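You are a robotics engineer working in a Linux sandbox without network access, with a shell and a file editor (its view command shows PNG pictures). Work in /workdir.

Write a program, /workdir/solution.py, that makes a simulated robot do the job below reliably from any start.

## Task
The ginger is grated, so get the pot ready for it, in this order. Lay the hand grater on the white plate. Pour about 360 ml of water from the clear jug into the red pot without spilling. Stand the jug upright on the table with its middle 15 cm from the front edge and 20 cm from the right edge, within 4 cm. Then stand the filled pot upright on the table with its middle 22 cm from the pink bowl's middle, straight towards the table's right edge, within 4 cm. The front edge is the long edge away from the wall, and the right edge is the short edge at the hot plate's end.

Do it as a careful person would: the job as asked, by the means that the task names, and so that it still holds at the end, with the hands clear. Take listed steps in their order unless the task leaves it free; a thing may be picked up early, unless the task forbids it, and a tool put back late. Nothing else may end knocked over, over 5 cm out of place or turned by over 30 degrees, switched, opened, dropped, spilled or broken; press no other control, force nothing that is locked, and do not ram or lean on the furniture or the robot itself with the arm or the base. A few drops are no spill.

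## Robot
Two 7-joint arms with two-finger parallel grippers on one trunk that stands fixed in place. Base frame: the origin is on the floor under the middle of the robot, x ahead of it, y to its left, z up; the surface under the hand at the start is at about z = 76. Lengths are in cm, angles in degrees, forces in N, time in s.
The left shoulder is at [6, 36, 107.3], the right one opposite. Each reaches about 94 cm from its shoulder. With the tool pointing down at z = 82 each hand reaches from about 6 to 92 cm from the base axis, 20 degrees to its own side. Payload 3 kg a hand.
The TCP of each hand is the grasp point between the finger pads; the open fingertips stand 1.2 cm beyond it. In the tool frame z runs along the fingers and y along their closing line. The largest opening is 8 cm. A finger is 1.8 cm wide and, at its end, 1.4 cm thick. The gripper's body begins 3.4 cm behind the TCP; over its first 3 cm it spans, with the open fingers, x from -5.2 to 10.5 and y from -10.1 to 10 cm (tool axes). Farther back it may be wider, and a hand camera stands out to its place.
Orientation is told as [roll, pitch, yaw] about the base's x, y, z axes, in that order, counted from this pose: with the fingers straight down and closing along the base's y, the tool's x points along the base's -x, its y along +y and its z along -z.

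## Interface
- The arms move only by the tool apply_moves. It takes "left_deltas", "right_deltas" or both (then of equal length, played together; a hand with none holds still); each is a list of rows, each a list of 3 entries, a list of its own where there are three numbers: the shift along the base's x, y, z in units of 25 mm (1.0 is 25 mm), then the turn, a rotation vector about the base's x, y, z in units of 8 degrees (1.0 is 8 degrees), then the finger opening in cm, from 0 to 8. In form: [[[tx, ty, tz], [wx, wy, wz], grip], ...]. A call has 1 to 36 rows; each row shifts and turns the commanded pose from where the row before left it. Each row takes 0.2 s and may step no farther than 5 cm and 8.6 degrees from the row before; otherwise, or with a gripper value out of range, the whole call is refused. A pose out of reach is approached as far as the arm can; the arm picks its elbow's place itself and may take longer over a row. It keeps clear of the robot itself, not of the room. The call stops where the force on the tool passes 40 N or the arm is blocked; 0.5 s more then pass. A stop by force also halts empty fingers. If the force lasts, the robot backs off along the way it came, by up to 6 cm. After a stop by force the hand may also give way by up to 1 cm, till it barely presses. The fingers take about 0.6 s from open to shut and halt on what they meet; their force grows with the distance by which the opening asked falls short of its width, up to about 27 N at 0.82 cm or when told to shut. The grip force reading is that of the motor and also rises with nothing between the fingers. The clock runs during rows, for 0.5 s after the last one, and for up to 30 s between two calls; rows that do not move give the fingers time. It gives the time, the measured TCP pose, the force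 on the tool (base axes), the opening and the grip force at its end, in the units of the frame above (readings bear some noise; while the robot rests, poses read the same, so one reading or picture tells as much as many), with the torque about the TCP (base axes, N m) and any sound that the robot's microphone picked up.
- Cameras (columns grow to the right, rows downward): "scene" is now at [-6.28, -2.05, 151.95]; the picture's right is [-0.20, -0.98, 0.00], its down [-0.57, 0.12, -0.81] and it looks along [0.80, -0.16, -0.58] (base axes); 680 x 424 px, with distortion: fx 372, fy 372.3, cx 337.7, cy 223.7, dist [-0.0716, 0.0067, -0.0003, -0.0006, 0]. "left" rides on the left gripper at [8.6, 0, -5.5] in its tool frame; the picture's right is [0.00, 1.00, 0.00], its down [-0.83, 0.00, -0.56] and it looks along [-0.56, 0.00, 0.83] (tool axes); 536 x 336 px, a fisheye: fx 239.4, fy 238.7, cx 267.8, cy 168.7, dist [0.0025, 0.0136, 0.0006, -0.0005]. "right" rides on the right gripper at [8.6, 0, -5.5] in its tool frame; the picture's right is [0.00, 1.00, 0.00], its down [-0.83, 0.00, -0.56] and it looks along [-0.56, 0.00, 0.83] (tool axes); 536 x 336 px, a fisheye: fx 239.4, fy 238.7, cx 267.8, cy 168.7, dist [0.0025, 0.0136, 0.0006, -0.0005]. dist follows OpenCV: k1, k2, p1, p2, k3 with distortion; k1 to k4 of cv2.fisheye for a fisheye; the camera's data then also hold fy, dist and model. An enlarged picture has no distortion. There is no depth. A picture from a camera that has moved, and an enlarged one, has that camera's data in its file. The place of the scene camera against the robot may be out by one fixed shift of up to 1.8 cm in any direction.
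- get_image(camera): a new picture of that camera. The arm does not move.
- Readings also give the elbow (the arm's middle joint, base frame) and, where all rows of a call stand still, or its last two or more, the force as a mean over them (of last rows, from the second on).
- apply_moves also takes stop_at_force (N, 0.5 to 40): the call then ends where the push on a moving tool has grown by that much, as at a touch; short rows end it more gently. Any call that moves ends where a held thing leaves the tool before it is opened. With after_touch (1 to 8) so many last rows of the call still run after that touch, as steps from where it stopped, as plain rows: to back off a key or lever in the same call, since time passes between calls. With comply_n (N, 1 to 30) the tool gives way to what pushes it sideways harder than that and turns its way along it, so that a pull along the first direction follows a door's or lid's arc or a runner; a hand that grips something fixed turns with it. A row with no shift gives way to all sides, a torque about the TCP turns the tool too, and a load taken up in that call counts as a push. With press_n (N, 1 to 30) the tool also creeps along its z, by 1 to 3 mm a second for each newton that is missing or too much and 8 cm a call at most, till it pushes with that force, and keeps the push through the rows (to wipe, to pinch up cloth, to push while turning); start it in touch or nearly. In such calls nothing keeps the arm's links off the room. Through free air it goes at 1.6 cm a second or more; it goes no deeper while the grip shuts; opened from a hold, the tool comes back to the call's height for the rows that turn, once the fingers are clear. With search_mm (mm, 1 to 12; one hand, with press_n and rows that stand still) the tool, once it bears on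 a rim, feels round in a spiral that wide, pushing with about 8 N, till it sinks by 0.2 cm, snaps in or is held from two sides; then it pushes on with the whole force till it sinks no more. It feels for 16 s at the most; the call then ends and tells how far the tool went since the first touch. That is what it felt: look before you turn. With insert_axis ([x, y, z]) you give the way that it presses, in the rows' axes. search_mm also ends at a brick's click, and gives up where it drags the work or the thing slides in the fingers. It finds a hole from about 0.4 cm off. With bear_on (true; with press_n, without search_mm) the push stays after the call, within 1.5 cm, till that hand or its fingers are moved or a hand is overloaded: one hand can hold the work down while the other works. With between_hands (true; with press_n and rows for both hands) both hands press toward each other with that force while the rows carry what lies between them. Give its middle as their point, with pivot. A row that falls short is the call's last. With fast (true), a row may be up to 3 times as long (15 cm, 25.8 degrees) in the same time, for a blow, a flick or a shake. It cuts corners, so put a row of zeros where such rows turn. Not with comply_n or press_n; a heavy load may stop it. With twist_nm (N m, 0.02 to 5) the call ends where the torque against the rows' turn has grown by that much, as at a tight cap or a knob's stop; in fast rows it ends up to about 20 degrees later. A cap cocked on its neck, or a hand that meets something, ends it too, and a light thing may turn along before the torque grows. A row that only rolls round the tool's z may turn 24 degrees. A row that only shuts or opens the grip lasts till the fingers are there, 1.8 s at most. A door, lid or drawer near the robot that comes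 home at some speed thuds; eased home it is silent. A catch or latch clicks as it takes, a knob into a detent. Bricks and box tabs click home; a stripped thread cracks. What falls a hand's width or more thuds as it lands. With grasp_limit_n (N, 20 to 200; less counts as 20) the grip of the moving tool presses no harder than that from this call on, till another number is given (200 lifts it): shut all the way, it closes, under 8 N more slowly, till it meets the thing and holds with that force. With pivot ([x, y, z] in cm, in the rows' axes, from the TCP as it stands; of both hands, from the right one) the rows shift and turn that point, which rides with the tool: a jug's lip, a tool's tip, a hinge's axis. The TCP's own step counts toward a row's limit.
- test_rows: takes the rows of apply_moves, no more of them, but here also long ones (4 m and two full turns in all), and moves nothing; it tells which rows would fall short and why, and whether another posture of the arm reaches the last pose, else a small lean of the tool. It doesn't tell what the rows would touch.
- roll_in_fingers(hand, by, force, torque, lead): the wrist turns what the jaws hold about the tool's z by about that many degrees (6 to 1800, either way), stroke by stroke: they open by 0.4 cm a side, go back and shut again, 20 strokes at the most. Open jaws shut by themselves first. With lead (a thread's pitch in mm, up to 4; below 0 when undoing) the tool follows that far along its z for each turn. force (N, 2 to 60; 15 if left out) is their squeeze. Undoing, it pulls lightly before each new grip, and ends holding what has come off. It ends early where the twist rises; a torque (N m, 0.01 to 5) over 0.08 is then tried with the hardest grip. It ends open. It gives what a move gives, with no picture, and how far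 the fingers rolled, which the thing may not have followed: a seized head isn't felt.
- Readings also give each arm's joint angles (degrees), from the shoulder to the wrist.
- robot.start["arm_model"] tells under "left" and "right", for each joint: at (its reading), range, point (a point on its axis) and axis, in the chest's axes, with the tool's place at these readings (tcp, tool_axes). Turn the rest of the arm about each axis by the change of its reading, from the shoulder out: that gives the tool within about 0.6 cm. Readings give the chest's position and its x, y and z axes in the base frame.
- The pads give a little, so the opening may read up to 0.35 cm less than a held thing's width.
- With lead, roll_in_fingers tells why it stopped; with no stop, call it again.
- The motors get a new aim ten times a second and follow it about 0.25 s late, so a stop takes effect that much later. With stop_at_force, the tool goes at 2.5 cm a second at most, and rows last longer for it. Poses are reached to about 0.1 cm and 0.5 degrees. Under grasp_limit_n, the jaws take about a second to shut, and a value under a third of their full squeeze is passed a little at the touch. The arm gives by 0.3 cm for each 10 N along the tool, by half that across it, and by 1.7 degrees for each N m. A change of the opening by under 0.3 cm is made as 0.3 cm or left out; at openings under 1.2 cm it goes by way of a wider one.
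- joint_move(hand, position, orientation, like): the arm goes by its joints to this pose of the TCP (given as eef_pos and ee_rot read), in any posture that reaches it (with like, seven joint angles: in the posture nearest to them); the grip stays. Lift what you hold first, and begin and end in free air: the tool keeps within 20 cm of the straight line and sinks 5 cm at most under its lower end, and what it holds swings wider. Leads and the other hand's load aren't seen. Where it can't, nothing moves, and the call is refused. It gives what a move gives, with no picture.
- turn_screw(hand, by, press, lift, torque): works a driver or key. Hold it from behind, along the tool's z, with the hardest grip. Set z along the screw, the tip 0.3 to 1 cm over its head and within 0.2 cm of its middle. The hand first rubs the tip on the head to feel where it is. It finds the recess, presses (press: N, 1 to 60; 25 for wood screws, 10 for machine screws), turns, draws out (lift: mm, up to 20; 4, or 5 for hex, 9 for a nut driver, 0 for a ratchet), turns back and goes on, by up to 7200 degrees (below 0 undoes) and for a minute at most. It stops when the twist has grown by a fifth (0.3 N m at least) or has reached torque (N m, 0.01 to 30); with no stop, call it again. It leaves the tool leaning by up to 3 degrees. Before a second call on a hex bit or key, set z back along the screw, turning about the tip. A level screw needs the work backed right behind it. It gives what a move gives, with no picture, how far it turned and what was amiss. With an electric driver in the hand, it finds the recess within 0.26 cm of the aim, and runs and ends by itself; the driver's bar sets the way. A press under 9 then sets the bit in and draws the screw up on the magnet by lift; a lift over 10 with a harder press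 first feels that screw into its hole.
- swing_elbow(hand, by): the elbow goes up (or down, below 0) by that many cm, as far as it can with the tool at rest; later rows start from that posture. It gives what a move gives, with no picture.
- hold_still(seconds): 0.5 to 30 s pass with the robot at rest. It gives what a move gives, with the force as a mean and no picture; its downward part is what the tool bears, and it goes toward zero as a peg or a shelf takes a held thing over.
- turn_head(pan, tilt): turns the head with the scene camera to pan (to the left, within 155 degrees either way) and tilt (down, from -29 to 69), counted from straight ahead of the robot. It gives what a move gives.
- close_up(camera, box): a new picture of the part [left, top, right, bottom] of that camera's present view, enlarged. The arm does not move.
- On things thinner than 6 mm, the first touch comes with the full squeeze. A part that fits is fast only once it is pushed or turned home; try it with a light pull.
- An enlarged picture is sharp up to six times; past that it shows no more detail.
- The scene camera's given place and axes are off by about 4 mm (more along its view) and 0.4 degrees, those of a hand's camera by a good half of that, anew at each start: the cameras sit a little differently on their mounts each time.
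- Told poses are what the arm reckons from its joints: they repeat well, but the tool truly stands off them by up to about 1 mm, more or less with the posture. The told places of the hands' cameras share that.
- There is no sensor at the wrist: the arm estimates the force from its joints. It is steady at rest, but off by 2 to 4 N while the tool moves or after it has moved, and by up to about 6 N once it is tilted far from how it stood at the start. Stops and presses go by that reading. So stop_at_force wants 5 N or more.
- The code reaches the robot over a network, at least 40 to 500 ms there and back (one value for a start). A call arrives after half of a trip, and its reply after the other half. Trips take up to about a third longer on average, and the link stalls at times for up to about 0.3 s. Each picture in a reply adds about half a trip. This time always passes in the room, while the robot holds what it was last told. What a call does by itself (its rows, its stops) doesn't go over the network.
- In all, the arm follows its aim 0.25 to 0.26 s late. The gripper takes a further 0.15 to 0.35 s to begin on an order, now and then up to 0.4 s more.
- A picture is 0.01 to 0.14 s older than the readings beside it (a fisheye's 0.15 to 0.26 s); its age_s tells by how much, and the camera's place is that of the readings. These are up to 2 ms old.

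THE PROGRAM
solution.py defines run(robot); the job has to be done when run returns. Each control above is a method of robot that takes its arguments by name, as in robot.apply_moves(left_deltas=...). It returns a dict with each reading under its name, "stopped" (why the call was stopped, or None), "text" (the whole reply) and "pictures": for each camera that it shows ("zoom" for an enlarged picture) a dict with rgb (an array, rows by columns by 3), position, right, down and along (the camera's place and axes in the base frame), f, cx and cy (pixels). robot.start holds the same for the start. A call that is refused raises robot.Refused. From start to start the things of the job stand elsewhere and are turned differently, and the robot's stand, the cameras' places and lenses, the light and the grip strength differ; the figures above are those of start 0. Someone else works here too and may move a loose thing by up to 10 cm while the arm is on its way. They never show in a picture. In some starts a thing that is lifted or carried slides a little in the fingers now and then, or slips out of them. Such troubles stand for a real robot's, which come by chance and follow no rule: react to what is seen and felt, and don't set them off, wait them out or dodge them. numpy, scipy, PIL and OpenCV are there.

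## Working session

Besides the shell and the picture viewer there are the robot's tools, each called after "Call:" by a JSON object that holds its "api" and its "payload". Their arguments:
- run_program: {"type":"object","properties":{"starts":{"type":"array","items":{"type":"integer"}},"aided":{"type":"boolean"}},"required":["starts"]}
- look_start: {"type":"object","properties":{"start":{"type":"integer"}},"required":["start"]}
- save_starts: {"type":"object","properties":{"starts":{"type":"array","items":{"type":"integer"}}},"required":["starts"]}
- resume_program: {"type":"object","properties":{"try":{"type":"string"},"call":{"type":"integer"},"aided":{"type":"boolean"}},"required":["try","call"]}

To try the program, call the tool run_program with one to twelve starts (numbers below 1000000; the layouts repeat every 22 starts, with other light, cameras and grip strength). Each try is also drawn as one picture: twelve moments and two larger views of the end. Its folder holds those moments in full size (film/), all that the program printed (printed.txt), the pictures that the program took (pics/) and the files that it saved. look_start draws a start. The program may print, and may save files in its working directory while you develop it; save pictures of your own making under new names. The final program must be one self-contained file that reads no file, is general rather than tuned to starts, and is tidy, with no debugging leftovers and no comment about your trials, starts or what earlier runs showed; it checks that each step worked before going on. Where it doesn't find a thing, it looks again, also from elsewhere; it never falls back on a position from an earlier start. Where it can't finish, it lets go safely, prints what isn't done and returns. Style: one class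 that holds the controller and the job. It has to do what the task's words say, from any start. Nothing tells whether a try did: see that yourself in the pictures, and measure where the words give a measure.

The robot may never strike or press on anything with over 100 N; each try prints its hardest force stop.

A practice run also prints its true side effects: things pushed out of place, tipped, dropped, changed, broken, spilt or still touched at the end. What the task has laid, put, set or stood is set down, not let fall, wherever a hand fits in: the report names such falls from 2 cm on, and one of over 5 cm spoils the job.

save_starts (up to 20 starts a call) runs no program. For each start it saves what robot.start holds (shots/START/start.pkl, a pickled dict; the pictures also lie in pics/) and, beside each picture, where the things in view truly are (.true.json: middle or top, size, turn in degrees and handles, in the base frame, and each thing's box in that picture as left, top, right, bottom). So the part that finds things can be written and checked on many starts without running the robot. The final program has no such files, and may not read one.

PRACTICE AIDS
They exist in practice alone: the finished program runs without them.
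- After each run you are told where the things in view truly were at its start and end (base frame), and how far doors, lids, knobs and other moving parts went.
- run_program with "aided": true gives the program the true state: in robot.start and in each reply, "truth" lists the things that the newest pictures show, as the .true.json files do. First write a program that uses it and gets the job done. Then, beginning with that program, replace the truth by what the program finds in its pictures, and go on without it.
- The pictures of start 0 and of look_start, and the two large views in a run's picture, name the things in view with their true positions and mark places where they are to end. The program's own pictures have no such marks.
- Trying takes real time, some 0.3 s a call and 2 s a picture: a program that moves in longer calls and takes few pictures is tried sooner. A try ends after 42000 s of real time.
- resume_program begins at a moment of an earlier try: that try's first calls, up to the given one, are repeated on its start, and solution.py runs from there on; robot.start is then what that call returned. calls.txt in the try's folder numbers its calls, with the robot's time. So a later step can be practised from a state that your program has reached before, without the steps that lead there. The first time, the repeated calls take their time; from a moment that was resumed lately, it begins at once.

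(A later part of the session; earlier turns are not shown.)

Call:
{"api": "run_program", "payload": {"starts": [0,4], "aided": true}}

```text
start 0: the program ran to its end; ended at 164 s after 81 calls; force stops 0; side effects: none; picture: runs/015_start0/film.png
truly, at the start (base frame, cm): hand grater middle [67.7, 1.7, 76.9], turned 5.0 degrees; side plate middle [66.0, 22.9, 76.9], turned -16.0 degrees; water jug middle [56.8, -12.9, 86.5], turned -83.0 degrees; red milk pot middle [85.0, -17.5, 81.3], turned -92.0 degrees; dark wooden table top [90.5, 25.0, 76.0], turned -90.0 degrees
truly, at the end (base frame, cm): hand grater middle [67.7, 1.7, 76.9], turned 5.0 degrees; side plate middle [66.0, 22.9, 76.9], turned -16.0 degrees; water jug middle [57.0, -12.8, 86.5], turned -88.0 degrees; red milk pot middle [85.0, -17.5, 81.3], turned -92.0 degrees; dark wooden table top [90.5, 25.0, 76.0], turned -90.0 degrees
truly, parts that move: left hot plate heat dial turns from 210 (shut) to 0 (open) degrees: 210 at the start, 210 to 210 on the way, 210 at the end; right hot plate heat dial turns from 210 (shut) to 0 (open) degrees: 210 at the start, 210 to 210 on the way, 210 at the end
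Not done: laying the grater on the plate, pouring the water, standing the jug, standing the pot (the grater does not come to lie on the plate).
   49   !! STOPPED apply_moves stopped in row 7 (left hand): the arm was blocked (forearm on something outside); the commanded pose is now the measure
   49   !! move short left [ 0.6 -0.1  2.8] [29.5, 45.6, 0.4, 91.9, -0.3, 41.5, 35.2]
   60   see grater 0.36 [ 57.4   0.9 186.5] err [ -10.3   -0.8 -178.5]  LOW
   75   !! STOPPED apply_moves stopped in row 7 (left hand): the arm was blocked (forearm on something outside); the commanded pose is now the measure

start 4: the program ran to its end; ended at 229 s after 134 calls; force stops 0; side effects: jug broken; spilled 64 ml or g; jug was dropped, not set down; something was spilt; picture: runs/015_start4/film.png
truly, at the start (base frame, cm): hand grater middle [83.4, 17.8, 76.9], turned 147.0 degrees; side plate middle [59.3, 21.1, 76.9], turned 91.0 degrees; water jug middle [59.9, -22.0, 86.5], turned -171.0 degrees; red milk pot middle [81.6, -8.6, 81.3], turned -98.0 degrees; dark wooden table top [90.5, 25.0, 76.0], turned -90.0 degrees
truly, at the end (base frame, cm): hand grater middle [59.5, 21.0, 78.4], turned 147.0 degrees; side plate middle [59.3, 21.1, 76.9], turned 91.0 degrees; water jug middle [789.0, -67.1, -5992.9], turned -87.0 degrees; red milk pot middle [81.6, -8.6, 81.3], turned -98.0 degrees; dark wooden table top [90.5, 25.0, 76.0], turned -90.0 degrees
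truly, parts that move: left hot plate heat dial turns from 210 (shut) to 0 (open) degrees: 210 at the start, 210 to 210 on the way, 210 at the end; dial turns from 0 (shut) to 355 (open) degrees: 0 at the start, 0 to 0 on the way, 0 at the end; right hot plate heat dial turns from 210 (shut) to 0 (open) degrees: 210 at the start, 210 to 210 on the way, 210 at the end
Not done: standing the jug, standing the pot (no arm can take the jug where it has to go).
  207   see jug 0.18 [ 77.  -38.3 320. ] err [-711.8   26.3   47. ]  LOW
  217   see jug 0.23 [ 56.   22.7 328. ] err [-732.8   87.3   55. ]  LOW
```

```bash
cd /workdir; cut -c1-190 runs/015_start0/log.txt | head -22; echo; cut -c1-170 runs/015_start4/log.txt
```

```text
   10   see corner 0.73 [ 48.1 -49.7   0.5] err [0.1 0.3 0.5]  
   14   see pot 0.62 [ 85.2 -11.1 266.5] err [-0.   0.1 -1.5]  
   23   see hot plate 0.83 [98.8 -2.3  0. ] err [0.2 0.2 0. ]  
   26   see jug 0.41 [ 56.3 -10.3 276.5] err [-0.2  0.2 -0.5]  
   31   see bowl 0.93 [91.5 29.   0. ] err [-0.2  0.1  0. ]  
   34   see plate 0.92 [65.8 23.   0. ] err [-0.2  0.1  0. ]  
   38   see grater 0.72 [67.4  1.7  3.5] err [-0.3  0.  -1.5]  
   38 carry grater left grip [-1.8  0.   1.4] [ 0.  0. -1.] to [65.8 23. ] 4 lift 3.5
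   46   see grater 0.78 [67.4  1.7  5. ] err [-0.3 -0.   0. ]  
   49   !! STOPPED apply_moves stopped in row 7 (left hand): the arm was blocked (forearm on something outside); the commanded pose is now the measured one
   49   !! move short left [ 0.6 -0.1  2.8] [29.5, 45.6, 0.4, 91.9, -0.3, 41.5, 35.2]
   50   fingers left 4.4 -> 4.4 F [-1.3, 0.5, 0.6]
   60   see plate 0.92 [65.8 23.   0. ] err [-0.2  0.1  0. ]  
   60   see grater 0.36 [ 57.4   0.9 186.5] err [ -10.3   -0.8 -178.5]  LOW
   64   see grater 0.71 [67.5  1.7  3.5] err [-0.2 -0.  -1.5]  
   64 carry grater left grip [-1.8  0.   1.4] [ 0.  0. -1.] to [65.8 23. ] 4 lift 3.5
   72   see grater 0.80 [67.5  1.7  5. ] err [-0.2 -0.   0. ]  
   75   !! STOPPED apply_moves stopped in row 7 (left hand): the arm was blocked (forearm on something outside); the commanded pose is now the measured one
   75   !! move short left [ 0.5 -0.   2.8] [29.5, 45.5, 0.4, 92.1, -0.5, 41.3, 35.3]
   76   fingers left 4.4 -> 4.4 F [-1.0, -1.9, 2.5]
   85   see plate 0.92 [65.8 23.   0. ] err [-0.2  0.1  0. ]  
   85   see grater 0.37 [ 57.5   0.8 187.5] err [ -10.2   -0.9 -177.5]  

    9   see corner 0.73 [ 48.6 -49.6   0.5] err [0.6 0.4 0.5]  
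   12   see pot 0.62 [ 82.8  -2.3 262. ] err [0.3 0.1 0. ]  
   21   see hot plate 0.79 [99.2 -2.4  0. ] err [0.7 0.1 0. ]  
   24   see jug 0.42 [ 62.3 -21.5 189.5] err [-0.   0.1  0.5]  
   28   see bowl 0.87 [85.3 45.6  0. ] err [0. 0. 0.]  
   33   see plate 0.95 [59.3 21.1  0. ] err [0. 0. 0.]  
   37   see grater 0.77 [ 83.6  18.1 145. ] err [ 0.2  0.3 -2. ]  
   37 carry grater left grip [-1.8  0.   1.6] [-0.21  0.   -0.98] to [59.3 21.1] 145 lift 3.5
   44   see grater 0.63 [ 85.8  16.2 147. ] err [ 2.4 -1.6  0. ]  
   50   see plate 0.96 [59.3 21.1  0. ] err [-0.  0.  0.]  
   50   see grater 0.70 [ 83.2  18.1 146.5] err [-0.2  0.3 -0.5]  
   50 carry grater left grip [-1.8  0.   1.6] [-0.21  0.   -0.98] to [59.3 21.1] 146 lift 3.5
   56   see grater 0.63 [ 85.6  16.6 145.5] err [ 2.2 -1.2 -1.5]  
   62   see plate 0.95 [59.3 21.1  0. ] err [ 0. -0.  0.]  
   62   see grater 0.70 [ 83.3  18.1 146.5] err [-0.1  0.3 -0.5]  
   62 carry grater left grip [-1.8  0.   1.6] [-0.21  0.   -0.98] to [59.3 21.1] 146 lift 3.5
   69   see grater 0.68 [ 83.3  18.  146.5] err [-0.1  0.2 -0.5]  
   73   fingers left 0.0 -> 2.48 F [-0.5, 0.5, 1.2]
   82   fingers left 4.4 -> 4.37 F [0.3, -0.3, 1.7]
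   90   see plate 0.78 [59.3 21.1  0. ] err [0. 0. 0.]  
   90   see grater 0.64 [ 59.5  21.1 146.5] err [-0.   0.1 -0.5]  
   98   see pot 0.59 [ 82.9  -2.3 262.5] err [0.4 0.1 0.5]  
  108   see jug 0.44 [ 62.3 -21.5 189.5] err [-0.   0.1  0.5]  
  112   see jug 0.44 [ 62.3 -21.5 189.5] err [-0.   0.1  0.5]  
  116   see jug 0.44 [ 62.3 -21.5 189.5] err [-0.   0.1  0.5]  
  122   fingers right 8.0 -> 6.64 F [1.3, -4.3, 1.3]
  122 pour 190
  128   see pot 0.73 [ 82.6  -2.2 262.5] err [0.2 0.2 0.5]  
  139   see gauge 0.35 [ 82.5  -2.1 262.5 190.    0. ] err [0.1 0.4 0.5] tilt 47 Fz -15.4 
  141   see gauge 0.33 [ 82.5  -2.1 262.5 190.    0. ] err [0.1 0.3 0.5] tilt 50 Fz -15.3 
  143   see gauge 0.34 [ 82.5  -2.1 262.5 190.    0. ] err [0.1 0.3 0.5] tilt 53 Fz -15.3 
  145   see gauge 0.36 [ 82.5  -2.1 262.5 190.    0. ] err [0.1 0.3 0.5] tilt 56 Fz -14.7 
  147   see gauge 0.37 [ 82.5  -2.1 262.5 190.    0. ] err [0.1 0.3 0.5] tilt 59 Fz -14.1 
  149   see gauge 0.37 [ 82.5  -2.1 262.5 190.    0. ] err [0.1 0.3 0.5] tilt 62 Fz -14.0 
  152   see gauge 0.37 [ 82.5  -2.1 262.5 190.    0. ] err [0.1 0.3 0.5] tilt 64 Fz -13.7 
  154   see gauge 0.37 [ 82.5  -2.1 262.5 190.    0. ] err [0.1 0.3 0.5] tilt 67 Fz -14.6 
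  156   see gauge 0.36 [ 82.5  -2.1 262.5 190.    0. ] err [0.1 0.3 0.5] tilt 70 Fz -13.6 
  158   see gauge 0.37 [ 82.5  -2.1 262.5 190.    0. ] err [0.1 0.3 0.5] tilt 73 Fz -14.8 
  160   see gauge 0.30 [ 82.6  -2.1 262.5 190.    0. ] err [0.1 0.3 0.5] tilt 76 Fz -13.6 
  162   see gauge 0.29 [ 82.6  -2.1 262.5 190.   42. ] err [0.1 0.3 0.5] tilt 79 Fz -13.3 
  164   see gauge 0.29 [ 82.6  -2.1 262.5 190.  120.4] err [0.1 0.3 0.5] tilt 82 Fz -12.6 
  166   see gauge 0.29 [ 82.6  -2.1 262.5 190.  179.2] err [0.1 0.3 0.5] tilt 84 Fz -12.4 
  167   see gauge 0.28 [ 82.6  -2.1 262.5 190.  226.8] err [0.1 0.3 0.5] tilt 86 Fz -12.0 
  168   see gauge 0.27 [ 82.6  -2.1 262.5 190.  268.8] err [0.1 0.3 0.5] tilt 87 Fz -10.7 
  170   see gauge 0.27 [ 82.6  -2.1 262.5 190.  291.2] err [0.1 0.3 0.5] tilt 88 Fz -10.4 
  171   see gauge 0.27 [ 82.6  -2.1 262.5 190.  313.6] err [0.1 0.3 0.5] tilt 88 Fz -10.6 
  172   see gauge 0.28 [ 82.6  -2.1 262.5 190.  324.8] err [0.1 0.3 0.5] tilt 89 Fz -10.0 
  173   see gauge 0.26 [ 82.6  -2.1 262.5 190.  338.8] err [0.1 0.3 0.5] tilt 90 Fz -9.4 
  174   see gauge 0.26 [ 82.6  -2.1 262.5 190.  344.4] err [0.1 0.3 0.5] tilt 90 Fz -9.1 
  175   see gauge 0.27 [ 82.6  -2.1 262.5 190.  400.4] err [0.1 0.3 0.5] tilt 91 Fz -8.4 
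  183   see gauge 0.35 [ 82.5  -2.1 262.5 190.  366.8] err [0.  0.3 0.5] tilt 2 Fz -9.4 
  197   fingers right 4.0 -> 4.19 F [0.1, -4.2, -10.2]
  207   see jug 0.18 [ 77.  -38.3 320. ] err [-711.8   26.3   47. ]  LOW
  217   see jug 0.23 [ 56.   22.7 328. ] err [-732.8   87.3   55. ]  LOW
  223   see jug 0.27 [111.2  58.1 136. ] err [-677.6  122.8 -137. ]  
```

View /workdir/runs/015_start4/film.png

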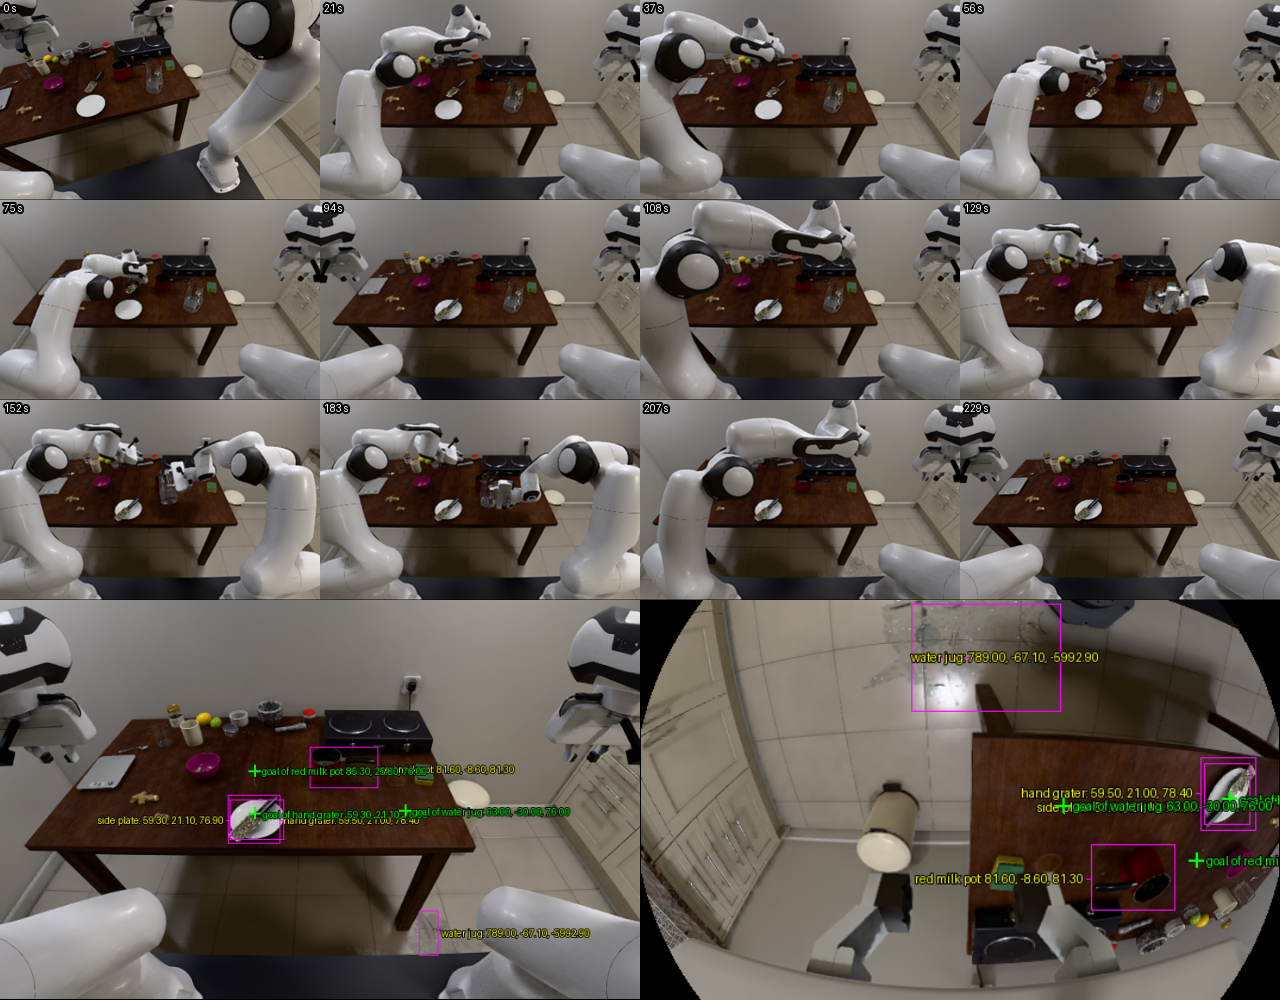

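```bash
cd /workdir && cat -n job.py | sed -n 1,420p
```

```text
     1	"""Get the pot ready: grater onto the plate, water from the jug into the pot, jug and pot to their places.
     2	
     3	Lengths are in cm and angles in degrees. A pose is a 4 x 4 matrix in the base frame. A place is
     4	[x, y, yaw] on the table; the jug and the pot have their origin on their axis and x along their handle.
     5	"""
     6	import itertools
     7	
     8	import cv2
     9	import numpy as np
    10	from scipy.spatial.transform import Rotation
    11	
    12	TABLE = 76.0
    13	UP = np.array([0.0, 0.0, 1.0])
    14	HANDS = {"left": -1, "right": 1}
    15	TOOL_DOWN = np.diag([-1.0, 1.0, -1.0])
    16	
    17	WATER_ML = 360
    18	JUG_FROM_CORNER = (15.0, 20.0)
    19	POT_FROM_BOWL = 22.0
    20	TOLERANCE = 4.0
    21	TRIES = 6
    22	
    23	# The arm: TCP to the wrist along the tool and across it, upper arm, forearm, and the usable roll of the last joint.
    24	WRIST_BACK, WRIST_ASIDE, UPPER_ARM, FOREARM = 20.7, 8.8, 32.65, 39.25
    25	ROLL_RANGE = (-197, 105)
    26	SIDEWAYS_POSTURE = (-9, 30, 0, 120, 80, 95, -65)
    27	TRAVEL_HEIGHT = TABLE + 30
    28	
    29	# Rough bodies, as upright cylinders: x, y, z of the middle, radius, half height.
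    30	HAND_BODY = np.array(
    31	    [(0, y, z, 2.6, 2.6) for y in (-7.6, -2.6, 2.6, 7.6) for z in (-6, -9)]
    32	    + [(-3.6, 0, -6.5, 1.8, 1.8), (8.4, 0, -6.3, 2.8, 2.8), (0, 0, -14, 5.5, 5), (0, 0, -21, 6, 6)])
    33	BODIES = {
    34	    "jug": np.array([(0, 0, 5, 6.1, 5), (0, 0, 11, 5.8, 5), (-0.7, 0, 16.5, 5.7, 4.8), (8.8, 0, 12, 2.4, 7)]),
    35	    "pot": np.array([(0, 0, 5.4, 6.3, 5.4)] + [(x, 0, 9.3, 1.7, 1.6) for x in (8.5, 11.5, 14.5, 17.2)]),
    36	    "grater": np.array([(x, 0, 1, 3.0 if x > 0 else 1.5, 1) for x in (-10, -7, -4, -1, 3, 6, 9)]),
    37	    "plate": np.array([(0, 0, 0.9, 9, 0.9)]),
    38	    "bowl": np.array([(0, 0, 3.1, 6.4, 3.1)]),
    39	    "hot plate": np.array([(x, -2, 4.5, 2, 4.5) for x in range(2, 27, 2)]
    40	                          + [(1, -y, 4.5, 2.5, 4.5) for y in range(6, 47, 3)]),
    41	}
    42	# With its handle, a vessel's outline has its middle this far from its axis.
    43	HANDLE_SHIFT = {"jug": 2.45, "pot": 6.25}
    44	PLATE_HEIGHT = 1.8
    45	JUG_LIP = np.array([-6.3, 0, 21.0])
    46	POT_RIM_HEIGHT, POT_MOUTH = 10.5, 5.4
    47	POT_INSIDE = ((0.3, 5.3), (1.5, 6.0), (5.0, 6.05), (10.5, 5.45))
    48	POT_EMPTY_LEVEL, POT_ML_PER_CM = 0.4, 112
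    49	
    50	
    51	def unit(vectors):
    52	    return vectors / np.linalg.norm(vectors, axis=-1, keepdims=True)
    53	
    54	
    55	def heading(angle):
    56	    angle = np.radians(angle)
    57	    return np.stack([np.cos(angle), np.sin(angle), 0 * angle], -1)
    58	
    59	
    60	def azimuth(vector):
    61	    return np.degrees(np.arctan2(vector[1], vector[0]))
    62	
    63	
    64	def wrapped(angle):
    65	    return (angle + 180) % 360 - 180
    66	
    67	
    68	def turn(axis, angle):
    69	    return Rotation.from_euler(axis, angle, degrees=True).as_matrix()
    70	
    71	
    72	def make_pose(position, rotation):
    73	    pose = np.eye(4)
    74	    pose[:3, :3], pose[:3, 3] = rotation, position
    75	    return pose
    76	
    77	
    78	def axes(along, sideways):
    79	    """The rotation with its z along one direction and its x as near as can be to another."""
    80	    along = unit(along)
    81	    sideways = unit(sideways - along * (sideways @ along))
    82	    return np.stack([sideways, np.cross(along, sideways), along], 1)
    83	
    84	
    85	def shifted(pose, offset):
    86	    return make_pose(pose[:3, 3] + offset, pose[:3, :3])
    87	
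    88	
    89	def backed(pose, distance):
    90	    return shifted(pose, -distance * pose[:3, 2])
    91	
    92	
    93	def standing(place, height=0.0):
    94	    return make_pose([place[0], place[1], TABLE + height], turn("z", place[2]))
    95	
    96	
    97	def apart(place, other):
    98	    return np.hypot(place[0] - other[0], place[1] - other[1])
    99	
   100	
   101	def placed(body, poses):
   102	    """The cylinders of a body at one pose or at several."""
   103	    poses = np.reshape(poses, (-1, 4, 4))
   104	    middles = body[:, :3] @ poses[:, :3, :3].transpose(0, 2, 1) + poses[:, None, :3, 3]
   105	    return np.c_[middles.reshape(-1, 3), np.tile(body[:, 3:], (len(poses), 1))]
   106	
   107	
   108	def gap(these, those):
   109	    """The least distance between two sets of upright cylinders."""
   110	    between = these[:, None] - those
   111	    beside = np.hypot(between[..., 0], between[..., 1]) - these[:, 3:4] - those[:, 3]
   112	    above = np.abs(between[..., 2]) - these[:, 4:5] - those[:, 4]
   113	    return np.maximum(beside, above).min(initial=np.inf)
   114	
   115	
   116	def ring(radius, spout=0.0, spout_at=180.0, spout_width=20.0, extent=180):
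   117	    """The outline of a rim, anticlockwise, with a spout that stands out from it."""
   118	    angles = np.arange(-extent, extent + 1, 5.0)
   119	    radii = radius + spout * np.exp(-(angles / spout_width) ** 2)
   120	    return radii[:, None] * heading(angles + spout_at)[:, :2]
   121	
   122	
   123	def mirrored(*half):
   124	    """An outline that is symmetric about x, from its half at negative y."""
   125	    return np.array(list(half) + [(x, -y) for x, y in reversed(half)])
   126	
   127	
   128	# How a thing looks: layers of (height, cue, outline, offsets from the outline with their weights).
   129	EDGE = ((-0.8, 0.4), (-0.3, 0.6), (0.3, -0.6), (0.8, -0.4))
   130	FAINT_EDGE = tuple((offset, weight / 2) for offset, weight in EDGE)
   131	WIDE_EDGE = ((-2.5, 0.5), (-0.8, 0.5), (0.8, -0.5), (2.5, -0.5))
   132	LINE = ((-0.7, -0.5), (0.0, 1.0), (0.7, -0.5))
   133	BLOB = ((-4.0, 0.5), (-2.0, 0.5), (2.5, -0.7))
   134	JUG_HANDLE = mirrored((6.2, -1.15), (9.8, -1.0), (10.2, -0.4))
   135	CLOSE_LOOKS = {
   136	    "corner": [(0.0, "wood", np.array([(0, 35), (0, 0), (30, 0)]), EDGE)],
   137	    "hot plate": [(8.5, "grey", np.array([(14, 0), (0, 0), (0, -14)]), EDGE)],
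   138	    "plate": [(1.8, "white", ring(9.0), EDGE)],
   139	    "bowl": [(6.1, "pink", ring(6.4), EDGE)],
   140	    "grater": [(1.0, "metal", mirrored((-11.3, -0.1), (-11, -1.1), (-0.2, -1.1), (1.2, -2.9), (11, -2.3), (11.2, -1)), EDGE)],
   141	    "pot": [(POT_RIM_HEIGHT, "bright line", ring(5.55, 0.45, -90, 11), LINE),
   142	            (9.5, "grey", mirrored((7.5, -1.2), (18, -1.3), (18.7, -0.4)), EDGE)],
   143	    "jug": [(20.8, "dark line", ring(4.85, 1.35, 180, 21), LINE),
   144	            (21.0, "dark line", ring(4.85, 1.35, 180, 21, extent=25), LINE),
   145	            (6.0, "grey", ring(5.6), ((-4.0, 0.2), (-2.5, 0.2), (-1.0, 0.3), (1.0, -0.4), (3.0, -0.3))),
   146	            (17.5, "grey", JUG_HANDLE, FAINT_EDGE),
   147	            (17.5, "glint", JUG_HANDLE, EDGE)],
   148	}
   149	FAR_LOOKS = {
   150	    **CLOSE_LOOKS,
   151	    "corner": [(0.0, "wood", np.array([(0, 80), (0, 0), (50, 0)]), WIDE_EDGE)],
   152	    "hot plate": [(8.5, "black", np.array([(25, 0), (0, 0), (0, -46), (25, -46)]), WIDE_EDGE)],
   153	    "bowl": [(6.1, "pink", ring(6.4), WIDE_EDGE)],
   154	    "pot": [(2.5, "red", ring(6.2), BLOB)],
   155	    "jug": [(3.5, "glass", ring(6.0), BLOB)],
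   156	}
   157	LEAST_SCORE = {"corner": 0.4, "hot plate": 0.25, "plate": 0.5, "bowl": 0.45, "grater": 0.36, "pot": 0.3, "jug": 0.24}
   158	WITH_HANDLE = ("grater", "pot", "jug")
   159	
   160	
   161	def ramp(value, low, high):
   162	    return np.clip((value - low) / (high - low), 0, 1)
   163	
   164	
   165	def project(picture, points):
   166	    """Where points of the base frame lie in a picture."""
   167	    x, y, z = (np.dot(points - picture["position"], picture[axis]) for axis in ("right", "down", "along"))
   168	    off = np.hypot(x, y) + 1e-9
   169	    angle = np.minimum(np.arctan2(off, z), 1.45)
   170	    if picture.get("model") == "fisheye":
   171	        radius = angle * np.polyval([*picture["dist"][::-1], 1], angle ** 2)
   172	    else:
   173	        k1, k2 = picture.get("dist", (0, 0))[:2]
   174	        radius = np.tan(angle) * np.polyval([k2, k1, 1], np.minimum(np.tan(angle) ** 2, 2))
   175	    return np.stack([picture["cx"] + picture["f"] * radius * x / off,
   176	                     picture["cy"] + picture.get("fy", picture["f"]) * radius * y / off], -1).astype(np.float32)
   177	
   178	
   179	def cue(picture, kind, pixels_per_cm):
   180	    """How well each pixel fits a colour or a kind of line, from 0 to 1."""
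   181	    red, green, blue = cv2.split(cv2.GaussianBlur(picture["rgb"].astype(np.float32), (0, 0), 0.6) + 4)
   182	    light = (red + green + blue) / 3
   183	    patch = np.ones((2 * max(1, round(0.35 * pixels_per_cm)) + 1,) * 2, np.uint8)
   184	    tint = np.log(green / red)
   185	    grey = ramp(tint, -0.5, -0.12) * (1 - ramp(tint, 0.3, 0.6))
   186	    white = grey * ramp(cv2.morphologyEx(light, cv2.MORPH_OPEN, patch), 110, 160)
   187	    return {
   188	        "grey": lambda: grey,
   189	        "wood": lambda: 1 - grey,
   190	        "white": lambda: white,
   191	        "black": lambda: grey * (1 - ramp(light, 70, 110)),
   192	        "metal": lambda: grey * (1 - white),
   193	        "glass": lambda: grey * (1 - white) * ramp(light, 30, 55),
   194	        "pink": lambda: ramp(np.log(np.minimum(red, blue) / green), 0.4, 0.9),
   195	        "red": lambda: ramp(np.log(red / np.maximum(green, blue)), 0.9, 1.4),
   196	        "glint": lambda: ramp(cv2.morphologyEx(np.log(light), cv2.MORPH_TOPHAT, patch), 0.08, 0.45),
   197	        "bright line": lambda: ramp(cv2.morphologyEx(np.log(light), cv2.MORPH_TOPHAT, patch), 0.1, 1.2),
   198	        "dark line": lambda: ramp(cv2.morphologyEx(np.log(light), cv2.MORPH_BLACKHAT, patch), 0.05, 0.4),
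   199	    }[kind]()
   200	
   201	
   202	def probes(outline, offsets, spacing):
   203	    """Points along an outline, shifted outward by each offset, and their weights."""
   204	    lengths = np.r_[0, np.cumsum(np.linalg.norm(np.diff(outline, axis=0), axis=1))]
   205	    along = np.linspace(0, lengths[-1], int(lengths[-1] / spacing) + 2)
   206	    line = np.c_[np.interp(along, lengths, outline[:, 0]), np.interp(along, lengths, outline[:, 1])]
   207	    steps = np.diff(line, axis=0)
   208	    outward = unit(steps[:, ::-1] * [1, -1])
   209	    points = np.concatenate([line[:-1] + steps / 2 + outward * offset for offset, _ in offsets])
   210	    return points, np.repeat([weight / len(steps) for _, weight in offsets], len(steps))
   211	
   212	
   213	def match(picture, look, centre, span, cell, yaws, base=0.0, count=1):
   214	    """The best (score, place) of a look within span of centre, and as many runners-up as asked."""
   215	    steps = round(span / cell)
   216	    side = 2 * steps + 1
   217	    scores = np.zeros((len(yaws), side, side), np.float32)
   218	    for height, kind, outline, offsets in look:
   219	        middle = np.r_[centre[:2], TABLE + base + height]
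   220	        pixels_per_cm = picture["f"] / np.linalg.norm(middle - picture["position"])
   221	        points, weights = probes(outline, offsets, max(0.5, cell))
   222	        margin = int(np.linalg.norm(points, axis=1).max() / cell) + 2
   223	        ticks = np.arange(-steps - margin, steps + margin + 1) * cell
   224	        pixels = project(picture, middle + np.stack(np.meshgrid(ticks, ticks, [0], indexing="ij"), -1)[:, :, 0])
   225	        smooth = cv2.GaussianBlur(cue(picture, kind, pixels_per_cm), (0, 0), max(0.12, cell / 2) * pixels_per_cm)
   226	        field = cv2.remap(smooth, pixels, None, cv2.INTER_LINEAR)
   227	        for score, yaw in zip(scores, yaws):
   228	            cells = np.rint(points @ turn("z", yaw)[:2, :2].T / cell).astype(int) + margin
   229	            for (i, j), weight in zip(cells, (weights / len(look)).astype(np.float32)):
   230	                score += weight * field[i:i + side, j:j + side]
   231	    found, near = [], round(12 / cell)
   232	    for _ in range(count):
   233	        k, i, j = np.unravel_index(scores.argmax(), scores.shape)
   234	        place = np.array([centre[0] + (i - steps) * cell, centre[1] + (j - steps) * cell, yaws[k]])
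   235	        found.append((float(scores[k, i, j]), place))
   236	        scores[:, max(i - near, 0):i + near, max(j - near, 0):j + near] = -np.inf
   237	    return found
   238	
   239	
   240	def water_in_pot(picture, pot, jug_yaw):
   241	    """The ml in the pot, from where the grey water meets its black far wall on the side away from the jug."""
   242	    axis = np.r_[pot[:2], TABLE]
   243	    eye = picture["position"] - axis
   244	    around = heading(azimuth(-eye) + np.arange(-70.0, 71, 2))
   245	    around = around[around @ heading(jug_yaw) < 0.1]
   246	    heights = np.arange(0.3, 9, 0.025)
   247	    wall = around[:, None] * np.interp(heights, *zip(*POT_INSIDE))[:, None] + heights[:, None] * UP
   248	    through_mouth = wall + (eye - wall) * ((POT_RIM_HEIGHT - heights) / (eye[2] - heights))[:, None]
   249	    in_view = np.linalg.norm(through_mouth[..., :2], axis=-1) < POT_MOUTH - 0.2
   250	    light = cv2.remap(picture["rgb"].mean(2).astype(np.float32), project(picture, axis + wall), None, cv2.INTER_LINEAR)
   251	    sums = np.cumsum(np.log(np.minimum(light, 110) + 15), axis=1)
   252	    band = 16
   253	    step = (2 * sums[:, band:-band] - sums[:, :-2 * band] - sums[:, 2 * band:]) / band
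   254	    usable = in_view[:, :-2 * band]
   255	    edge = (step * usable).sum(0) / np.maximum(usable.sum(0), 10)
   256	    if edge.max() < 0.3:
   257	        return 0.0
   258	    return (heights[band + edge.argmax()] - POT_EMPTY_LEVEL) * POT_ML_PER_CM
   259	
   260	
   261	def rim_grips(radius, height, angles):
   262	    """Pinches of a vessel's rim from above: (tool pose on the vessel, opening, least and most width)."""
   263	    return [(make_pose(radius * heading(angle) + height * UP, axes(-UP, heading(angle + side))), 4.0, (0.1, 1.6))
   264	            for angle in angles for side in (90, -90)]
   265	
   266	
   267	def grater_grips():
   268	    """Pinches across the grater, the plainest first; a leaning tool reaches farther."""
   269	    grips = []
   270	    for along, lean, tip, flip in itertools.product((-1.8, -4, -6.5, -9, 3, 6, 9), (0, -12, 12, -24, 24, -36, 36),
   271	                                                    (0, -5, 5, -9, 9), (0, 180)):
   272	        opening, widths = (4.4, (1.5, 3.0)) if along < 0 else (8.0, (4.2, 6.3))
   273	        height = 1.45 + 0.15 * bool(lean) + (0.5 + opening / 2) * np.sin(np.radians(abs(tip)))
   274	        pose = make_pose([along, 0, height], turn("x", tip) @ turn("y", lean) @ turn("z", flip) @ TOOL_DOWN)
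   275	        cost = abs(along) + abs(lean) / 6 + abs(tip) * (1 if along < 0 else 3) + 7 * (along > 0)
   276	        grips.append((cost, (pose, opening, widths)))
   277	    return [grip for _, grip in sorted(grips, key=lambda entry: entry[0])]
   278	
   279	
   280	GRATER_GRIPS = grater_grips()
   281	JUG_RIM_GRIPS = rim_grips(4.7, 19.3, (90, -90, 115, -115, 65, -65))
   282	POT_RIM_GRIPS = rim_grips(5.4, 9.2, (90, 130, -130, 180, 50, -50, -90))
   283	# Leaning over the pot's handle, the back of the hand keeps the handle from swinging up.
   284	POT_HANDLE_GRIPS = [(make_pose([8.8, 0, 8.7], turn("y", 26) @ TOOL_DOWN), 6.0, (1.8, 3.4))]
   285	# The full jug is too heavy for a pinch of its handle, so the fingers go through the handle and spread inside it.
   286	JUG_HOLD = backed(make_pose([7.1, 0, 12.7], axes(heading(-99), heading(0))), 0.3)
   287	JUG_HOLD_YAWS = (200, 190, 210, 180, 220, 170, 230)
   288	
   289	
   290	def tipped(pot, yaw, tilt):
   291	    """The jug's pose at a tilt: its lip closes in on the pot while its foot stays just over the table."""
   292	    rotation = turn("z", yaw) @ turn("y", -tilt)
   293	    foot_below_lip = (rotation @ (JUG_LIP - [-5.4, 0, 0]))[2]
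   294	    height = max(POT_RIM_HEIGHT + 1.7, foot_below_lip + 2.6)
   295	    lip = np.r_[pot[:2], TABLE + height] + np.interp(tilt, (0, 45), (12, 1.8)) * heading(yaw)
   296	    return make_pose(lip - rotation @ JUG_LIP, rotation)
   297	
   298	
   299	class PotJob:
   300	    """Drives the robot, finds the things on the table and does the job step by step."""
   301	
   302	    def __init__(self, robot):
   303	        self.robot = robot
   304	        self.state = dict(robot.start)
   305	        self.shoulders = {hand: np.add(robot.start["chest position"], robot.start["arm_model"][hand]["point"][0])
   306	                          for hand in HANDS}
   307	        self.aims = {hand: self.pose(hand) for hand in HANDS}
   308	        self.openings = dict.fromkeys(HANDS, 8.0)
   309	        self.loaded = dict.fromkeys(HANDS, False)
   310	        self.parked = dict.fromkeys(HANDS, False)
   311	        self.places = {}
   312	        self.water = 0.0
   313	
   314	    # Moving the arms
   315	
   316	    def call(self, control, **arguments):
   317	        reply = getattr(self.robot, control)(**arguments)
   318	        self.state.update(reply)
   319	        return reply
   320	
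   321	    def pose(self, hand):
   322	        return make_pose(self.state[hand + "_eef_pos"], turn("xyz", self.state[hand + "_ee_rot"]) @ TOOL_DOWN)
   323	
   324	    def rows(self, hand, poses, step, twist):
   325	        """Rows through the poses. They go on from the last aim under load, since the arm gives a little."""
   326	        last = self.aims[hand] if self.loaded[hand] else self.pose(hand)
   327	        rows = []
   328	        for pose in poses:
   329	            shift = pose[:3, 3] - last[:3, 3]
   330	            spin = Rotation.from_matrix(pose[:3, :3] @ last[:3, :3].T).as_rotvec(degrees=True)
   331	            count = max(1, int(np.ceil(max(np.linalg.norm(shift) / step, np.linalg.norm(spin) / twist))))
   332	            rows += [[(shift / count / 2.5).tolist(), (spin / count / 8).tolist(), self.openings[hand]]] * count
   333	            last = pose
   334	        return rows
   335	
   336	    def in_reach(self, hand, poses):
   337	        reply = self.robot.test_rows(**{hand + "_deltas": self.rows(hand, poses, 400, 170)})
   338	        return "fall short" not in reply["text"]
   339	
   340	    def move(self, hand, poses, step=4.0, twist=7.0):
   341	        """Go through the poses, at most step and twist to a row; tell whether the hand got there."""
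   342	        rows = self.rows(hand, poses, step, twist)
   343	        self.parked[hand] = False
   344	        stopped = any(self.call("apply_moves", **{hand + "_deltas": rows[first:first + 36]})["stopped"]
   345	                      for first in range(0, len(rows), 36))
   346	        miss = np.linalg.inv(poses[-1]) @ self.pose(hand)
   347	        arrived = not stopped and np.linalg.norm(miss[:3, 3]) < 1.0 and np.trace(miss[:3, :3]) > 2.993
   348	        self.aims[hand] = poses[-1] if arrived else self.pose(hand)
   349	        return arrived
   350	
   351	    def set_fingers(self, hand, opening):
   352	        """Open or shut the fingers and give the width that they come to."""
   353	        self.openings[hand] = opening
   354	        self.call("apply_moves", **{hand + "_deltas": [[[0, 0, 0], [0, 0, 0], opening]] * 3})
   355	        return self.state[hand + "_width"]
   356	
   357	    def jump(self, hand, pose, posture=None):
   358	        """Go by the joints through free air, to a posture with the elbow up; tell whether the hand got there."""
   359	        if posture is None:
   360	            wrists, _, rolls = self.wrists(hand, [pose])
   361	            posture = (HANDS[hand] * azimuth(wrists[0] - self.shoulders[hand]), 10, 0, 95, 0, 80, rolls[0])
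   362	        angles = Rotation.from_matrix(pose[:3, :3] @ TOOL_DOWN).as_euler("xyz", degrees=True)
   363	        try:
   364	            reply = self.call("joint_move", hand=hand, position=pose[:3, 3].tolist(), orientation=angles.tolist(),
   365	                              like=[float(angle) for angle in posture])
   366	        except self.robot.Refused:
   367	            return False
   368	        self.aims[hand], self.parked[hand] = self.pose(hand), False
   369	        return not reply["stopped"]
   370	
   371	    def park(self, *hands):
   372	        """Take the hands out to the sides, clear of the table and of the head's view."""
   373	        for hand in hands:
   374	            if not self.parked[hand]:
   375	                rest = make_pose(self.shoulders[hand] + [32, -16 * HANDS[hand], 11], TOOL_DOWN)
   376	                self.parked[hand] = self.jump(hand, rest) or self.move(hand, [rest])
   377	
   378	    # Reach and room
   379	
   380	    def wrists(self, hand, poses):
   381	        """For tool poses: the wrist's places, its distances from the shoulder and the last joint's angles."""
   382	        poses = np.array(poses)
   383	        along, camera_side = poses[:, :3, 2], poses[:, :3, 0]
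   384	        flange = poses[:, :3, 3] - WRIST_BACK * along
   385	        inward = self.shoulders[hand] - flange
   386	        inward = unit(inward - along * np.sum(inward * along, 1, keepdims=True))
   387	        wrists = flange + WRIST_ASIDE * inward
   388	        rolls = np.degrees(np.arctan2(np.sum(np.cross(inward, camera_side) * along, 1), np.sum(inward * camera_side, 1)))
   389	        return wrists, np.linalg.norm(wrists - self.shoulders[hand], axis=1), wrapped(HANDS[hand] * rolls + 45) - 45
   390	
   391	    def reaches(self, hand, poses, spare=0.5):
   392	        """Whether the arm can follow these downward poses without a change of posture."""
   393	        _, stretches, rolls = self.wrists(hand, poses)
   394	        return (27 < stretches.min() and stretches.max() < UPPER_ARM + FOREARM - spare
   395	                and ROLL_RANGE[0] < rolls.min() and rolls.max() < ROLL_RANGE[1] and np.all(np.abs(np.diff(rolls)) < 60))
   396	
   397	    def arm_body(self, hand, poses):
   398	        """The cylinders of the hand, wrist and forearm at these poses, with the elbow up."""
   399	        wrists, stretches, _ = self.wrists(hand, poses)
   400	        outward = unit(wrists - self.shoulders[hand])
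   401	        ahead = ((UPPER_ARM ** 2 - FOREARM ** 2 + stretches ** 2) / (2 * stretches))[:, None]
   402	        rise = np.sqrt(np.maximum(UPPER_ARM ** 2 - ahead ** 2, 0))
   403	        elbows = self.shoulders[hand] + ahead * outward + rise * unit(UP - outward * outward[:, 2:])
   404	        links = np.concatenate([wrists + share * (elbows - wrists) for share in (0, 0.25, 0.5)])
   405	        return np.r_[placed(HAND_BODY, poses), np.c_[links, np.full((len(links), 2), 6.0)]]
   406	
   407	    def base(self, name, place):
   408	        """How high over the table a thing rests at a place."""
   409	        return PLATE_HEIGHT if name == "grater" and apart(place, self.places["plate"]) < 8 else 0.0
   410	
   411	    def obstacles(self, *but):
   412	        return np.reshape([cylinder for name, place in self.places.items() if name in BODIES and name not in but
   413	                           for cylinder in placed(BODIES[name], standing(place, self.base(name, place)))], (-1, 5))
   414	
   415	    def arm_clear(self, hand, poses, held):
   416	        body = self.arm_body(hand, poses)
   417	        return gap(body, self.obstacles(held)) > 1.0 and (body[:, 2] - body[:, 4]).min() > TABLE + 0.8
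   418	
   419	    def hover(self, hand, pose):
   420	        """The pose raised to travelling height, and drawn in as far as the arm's reach needs."""
```

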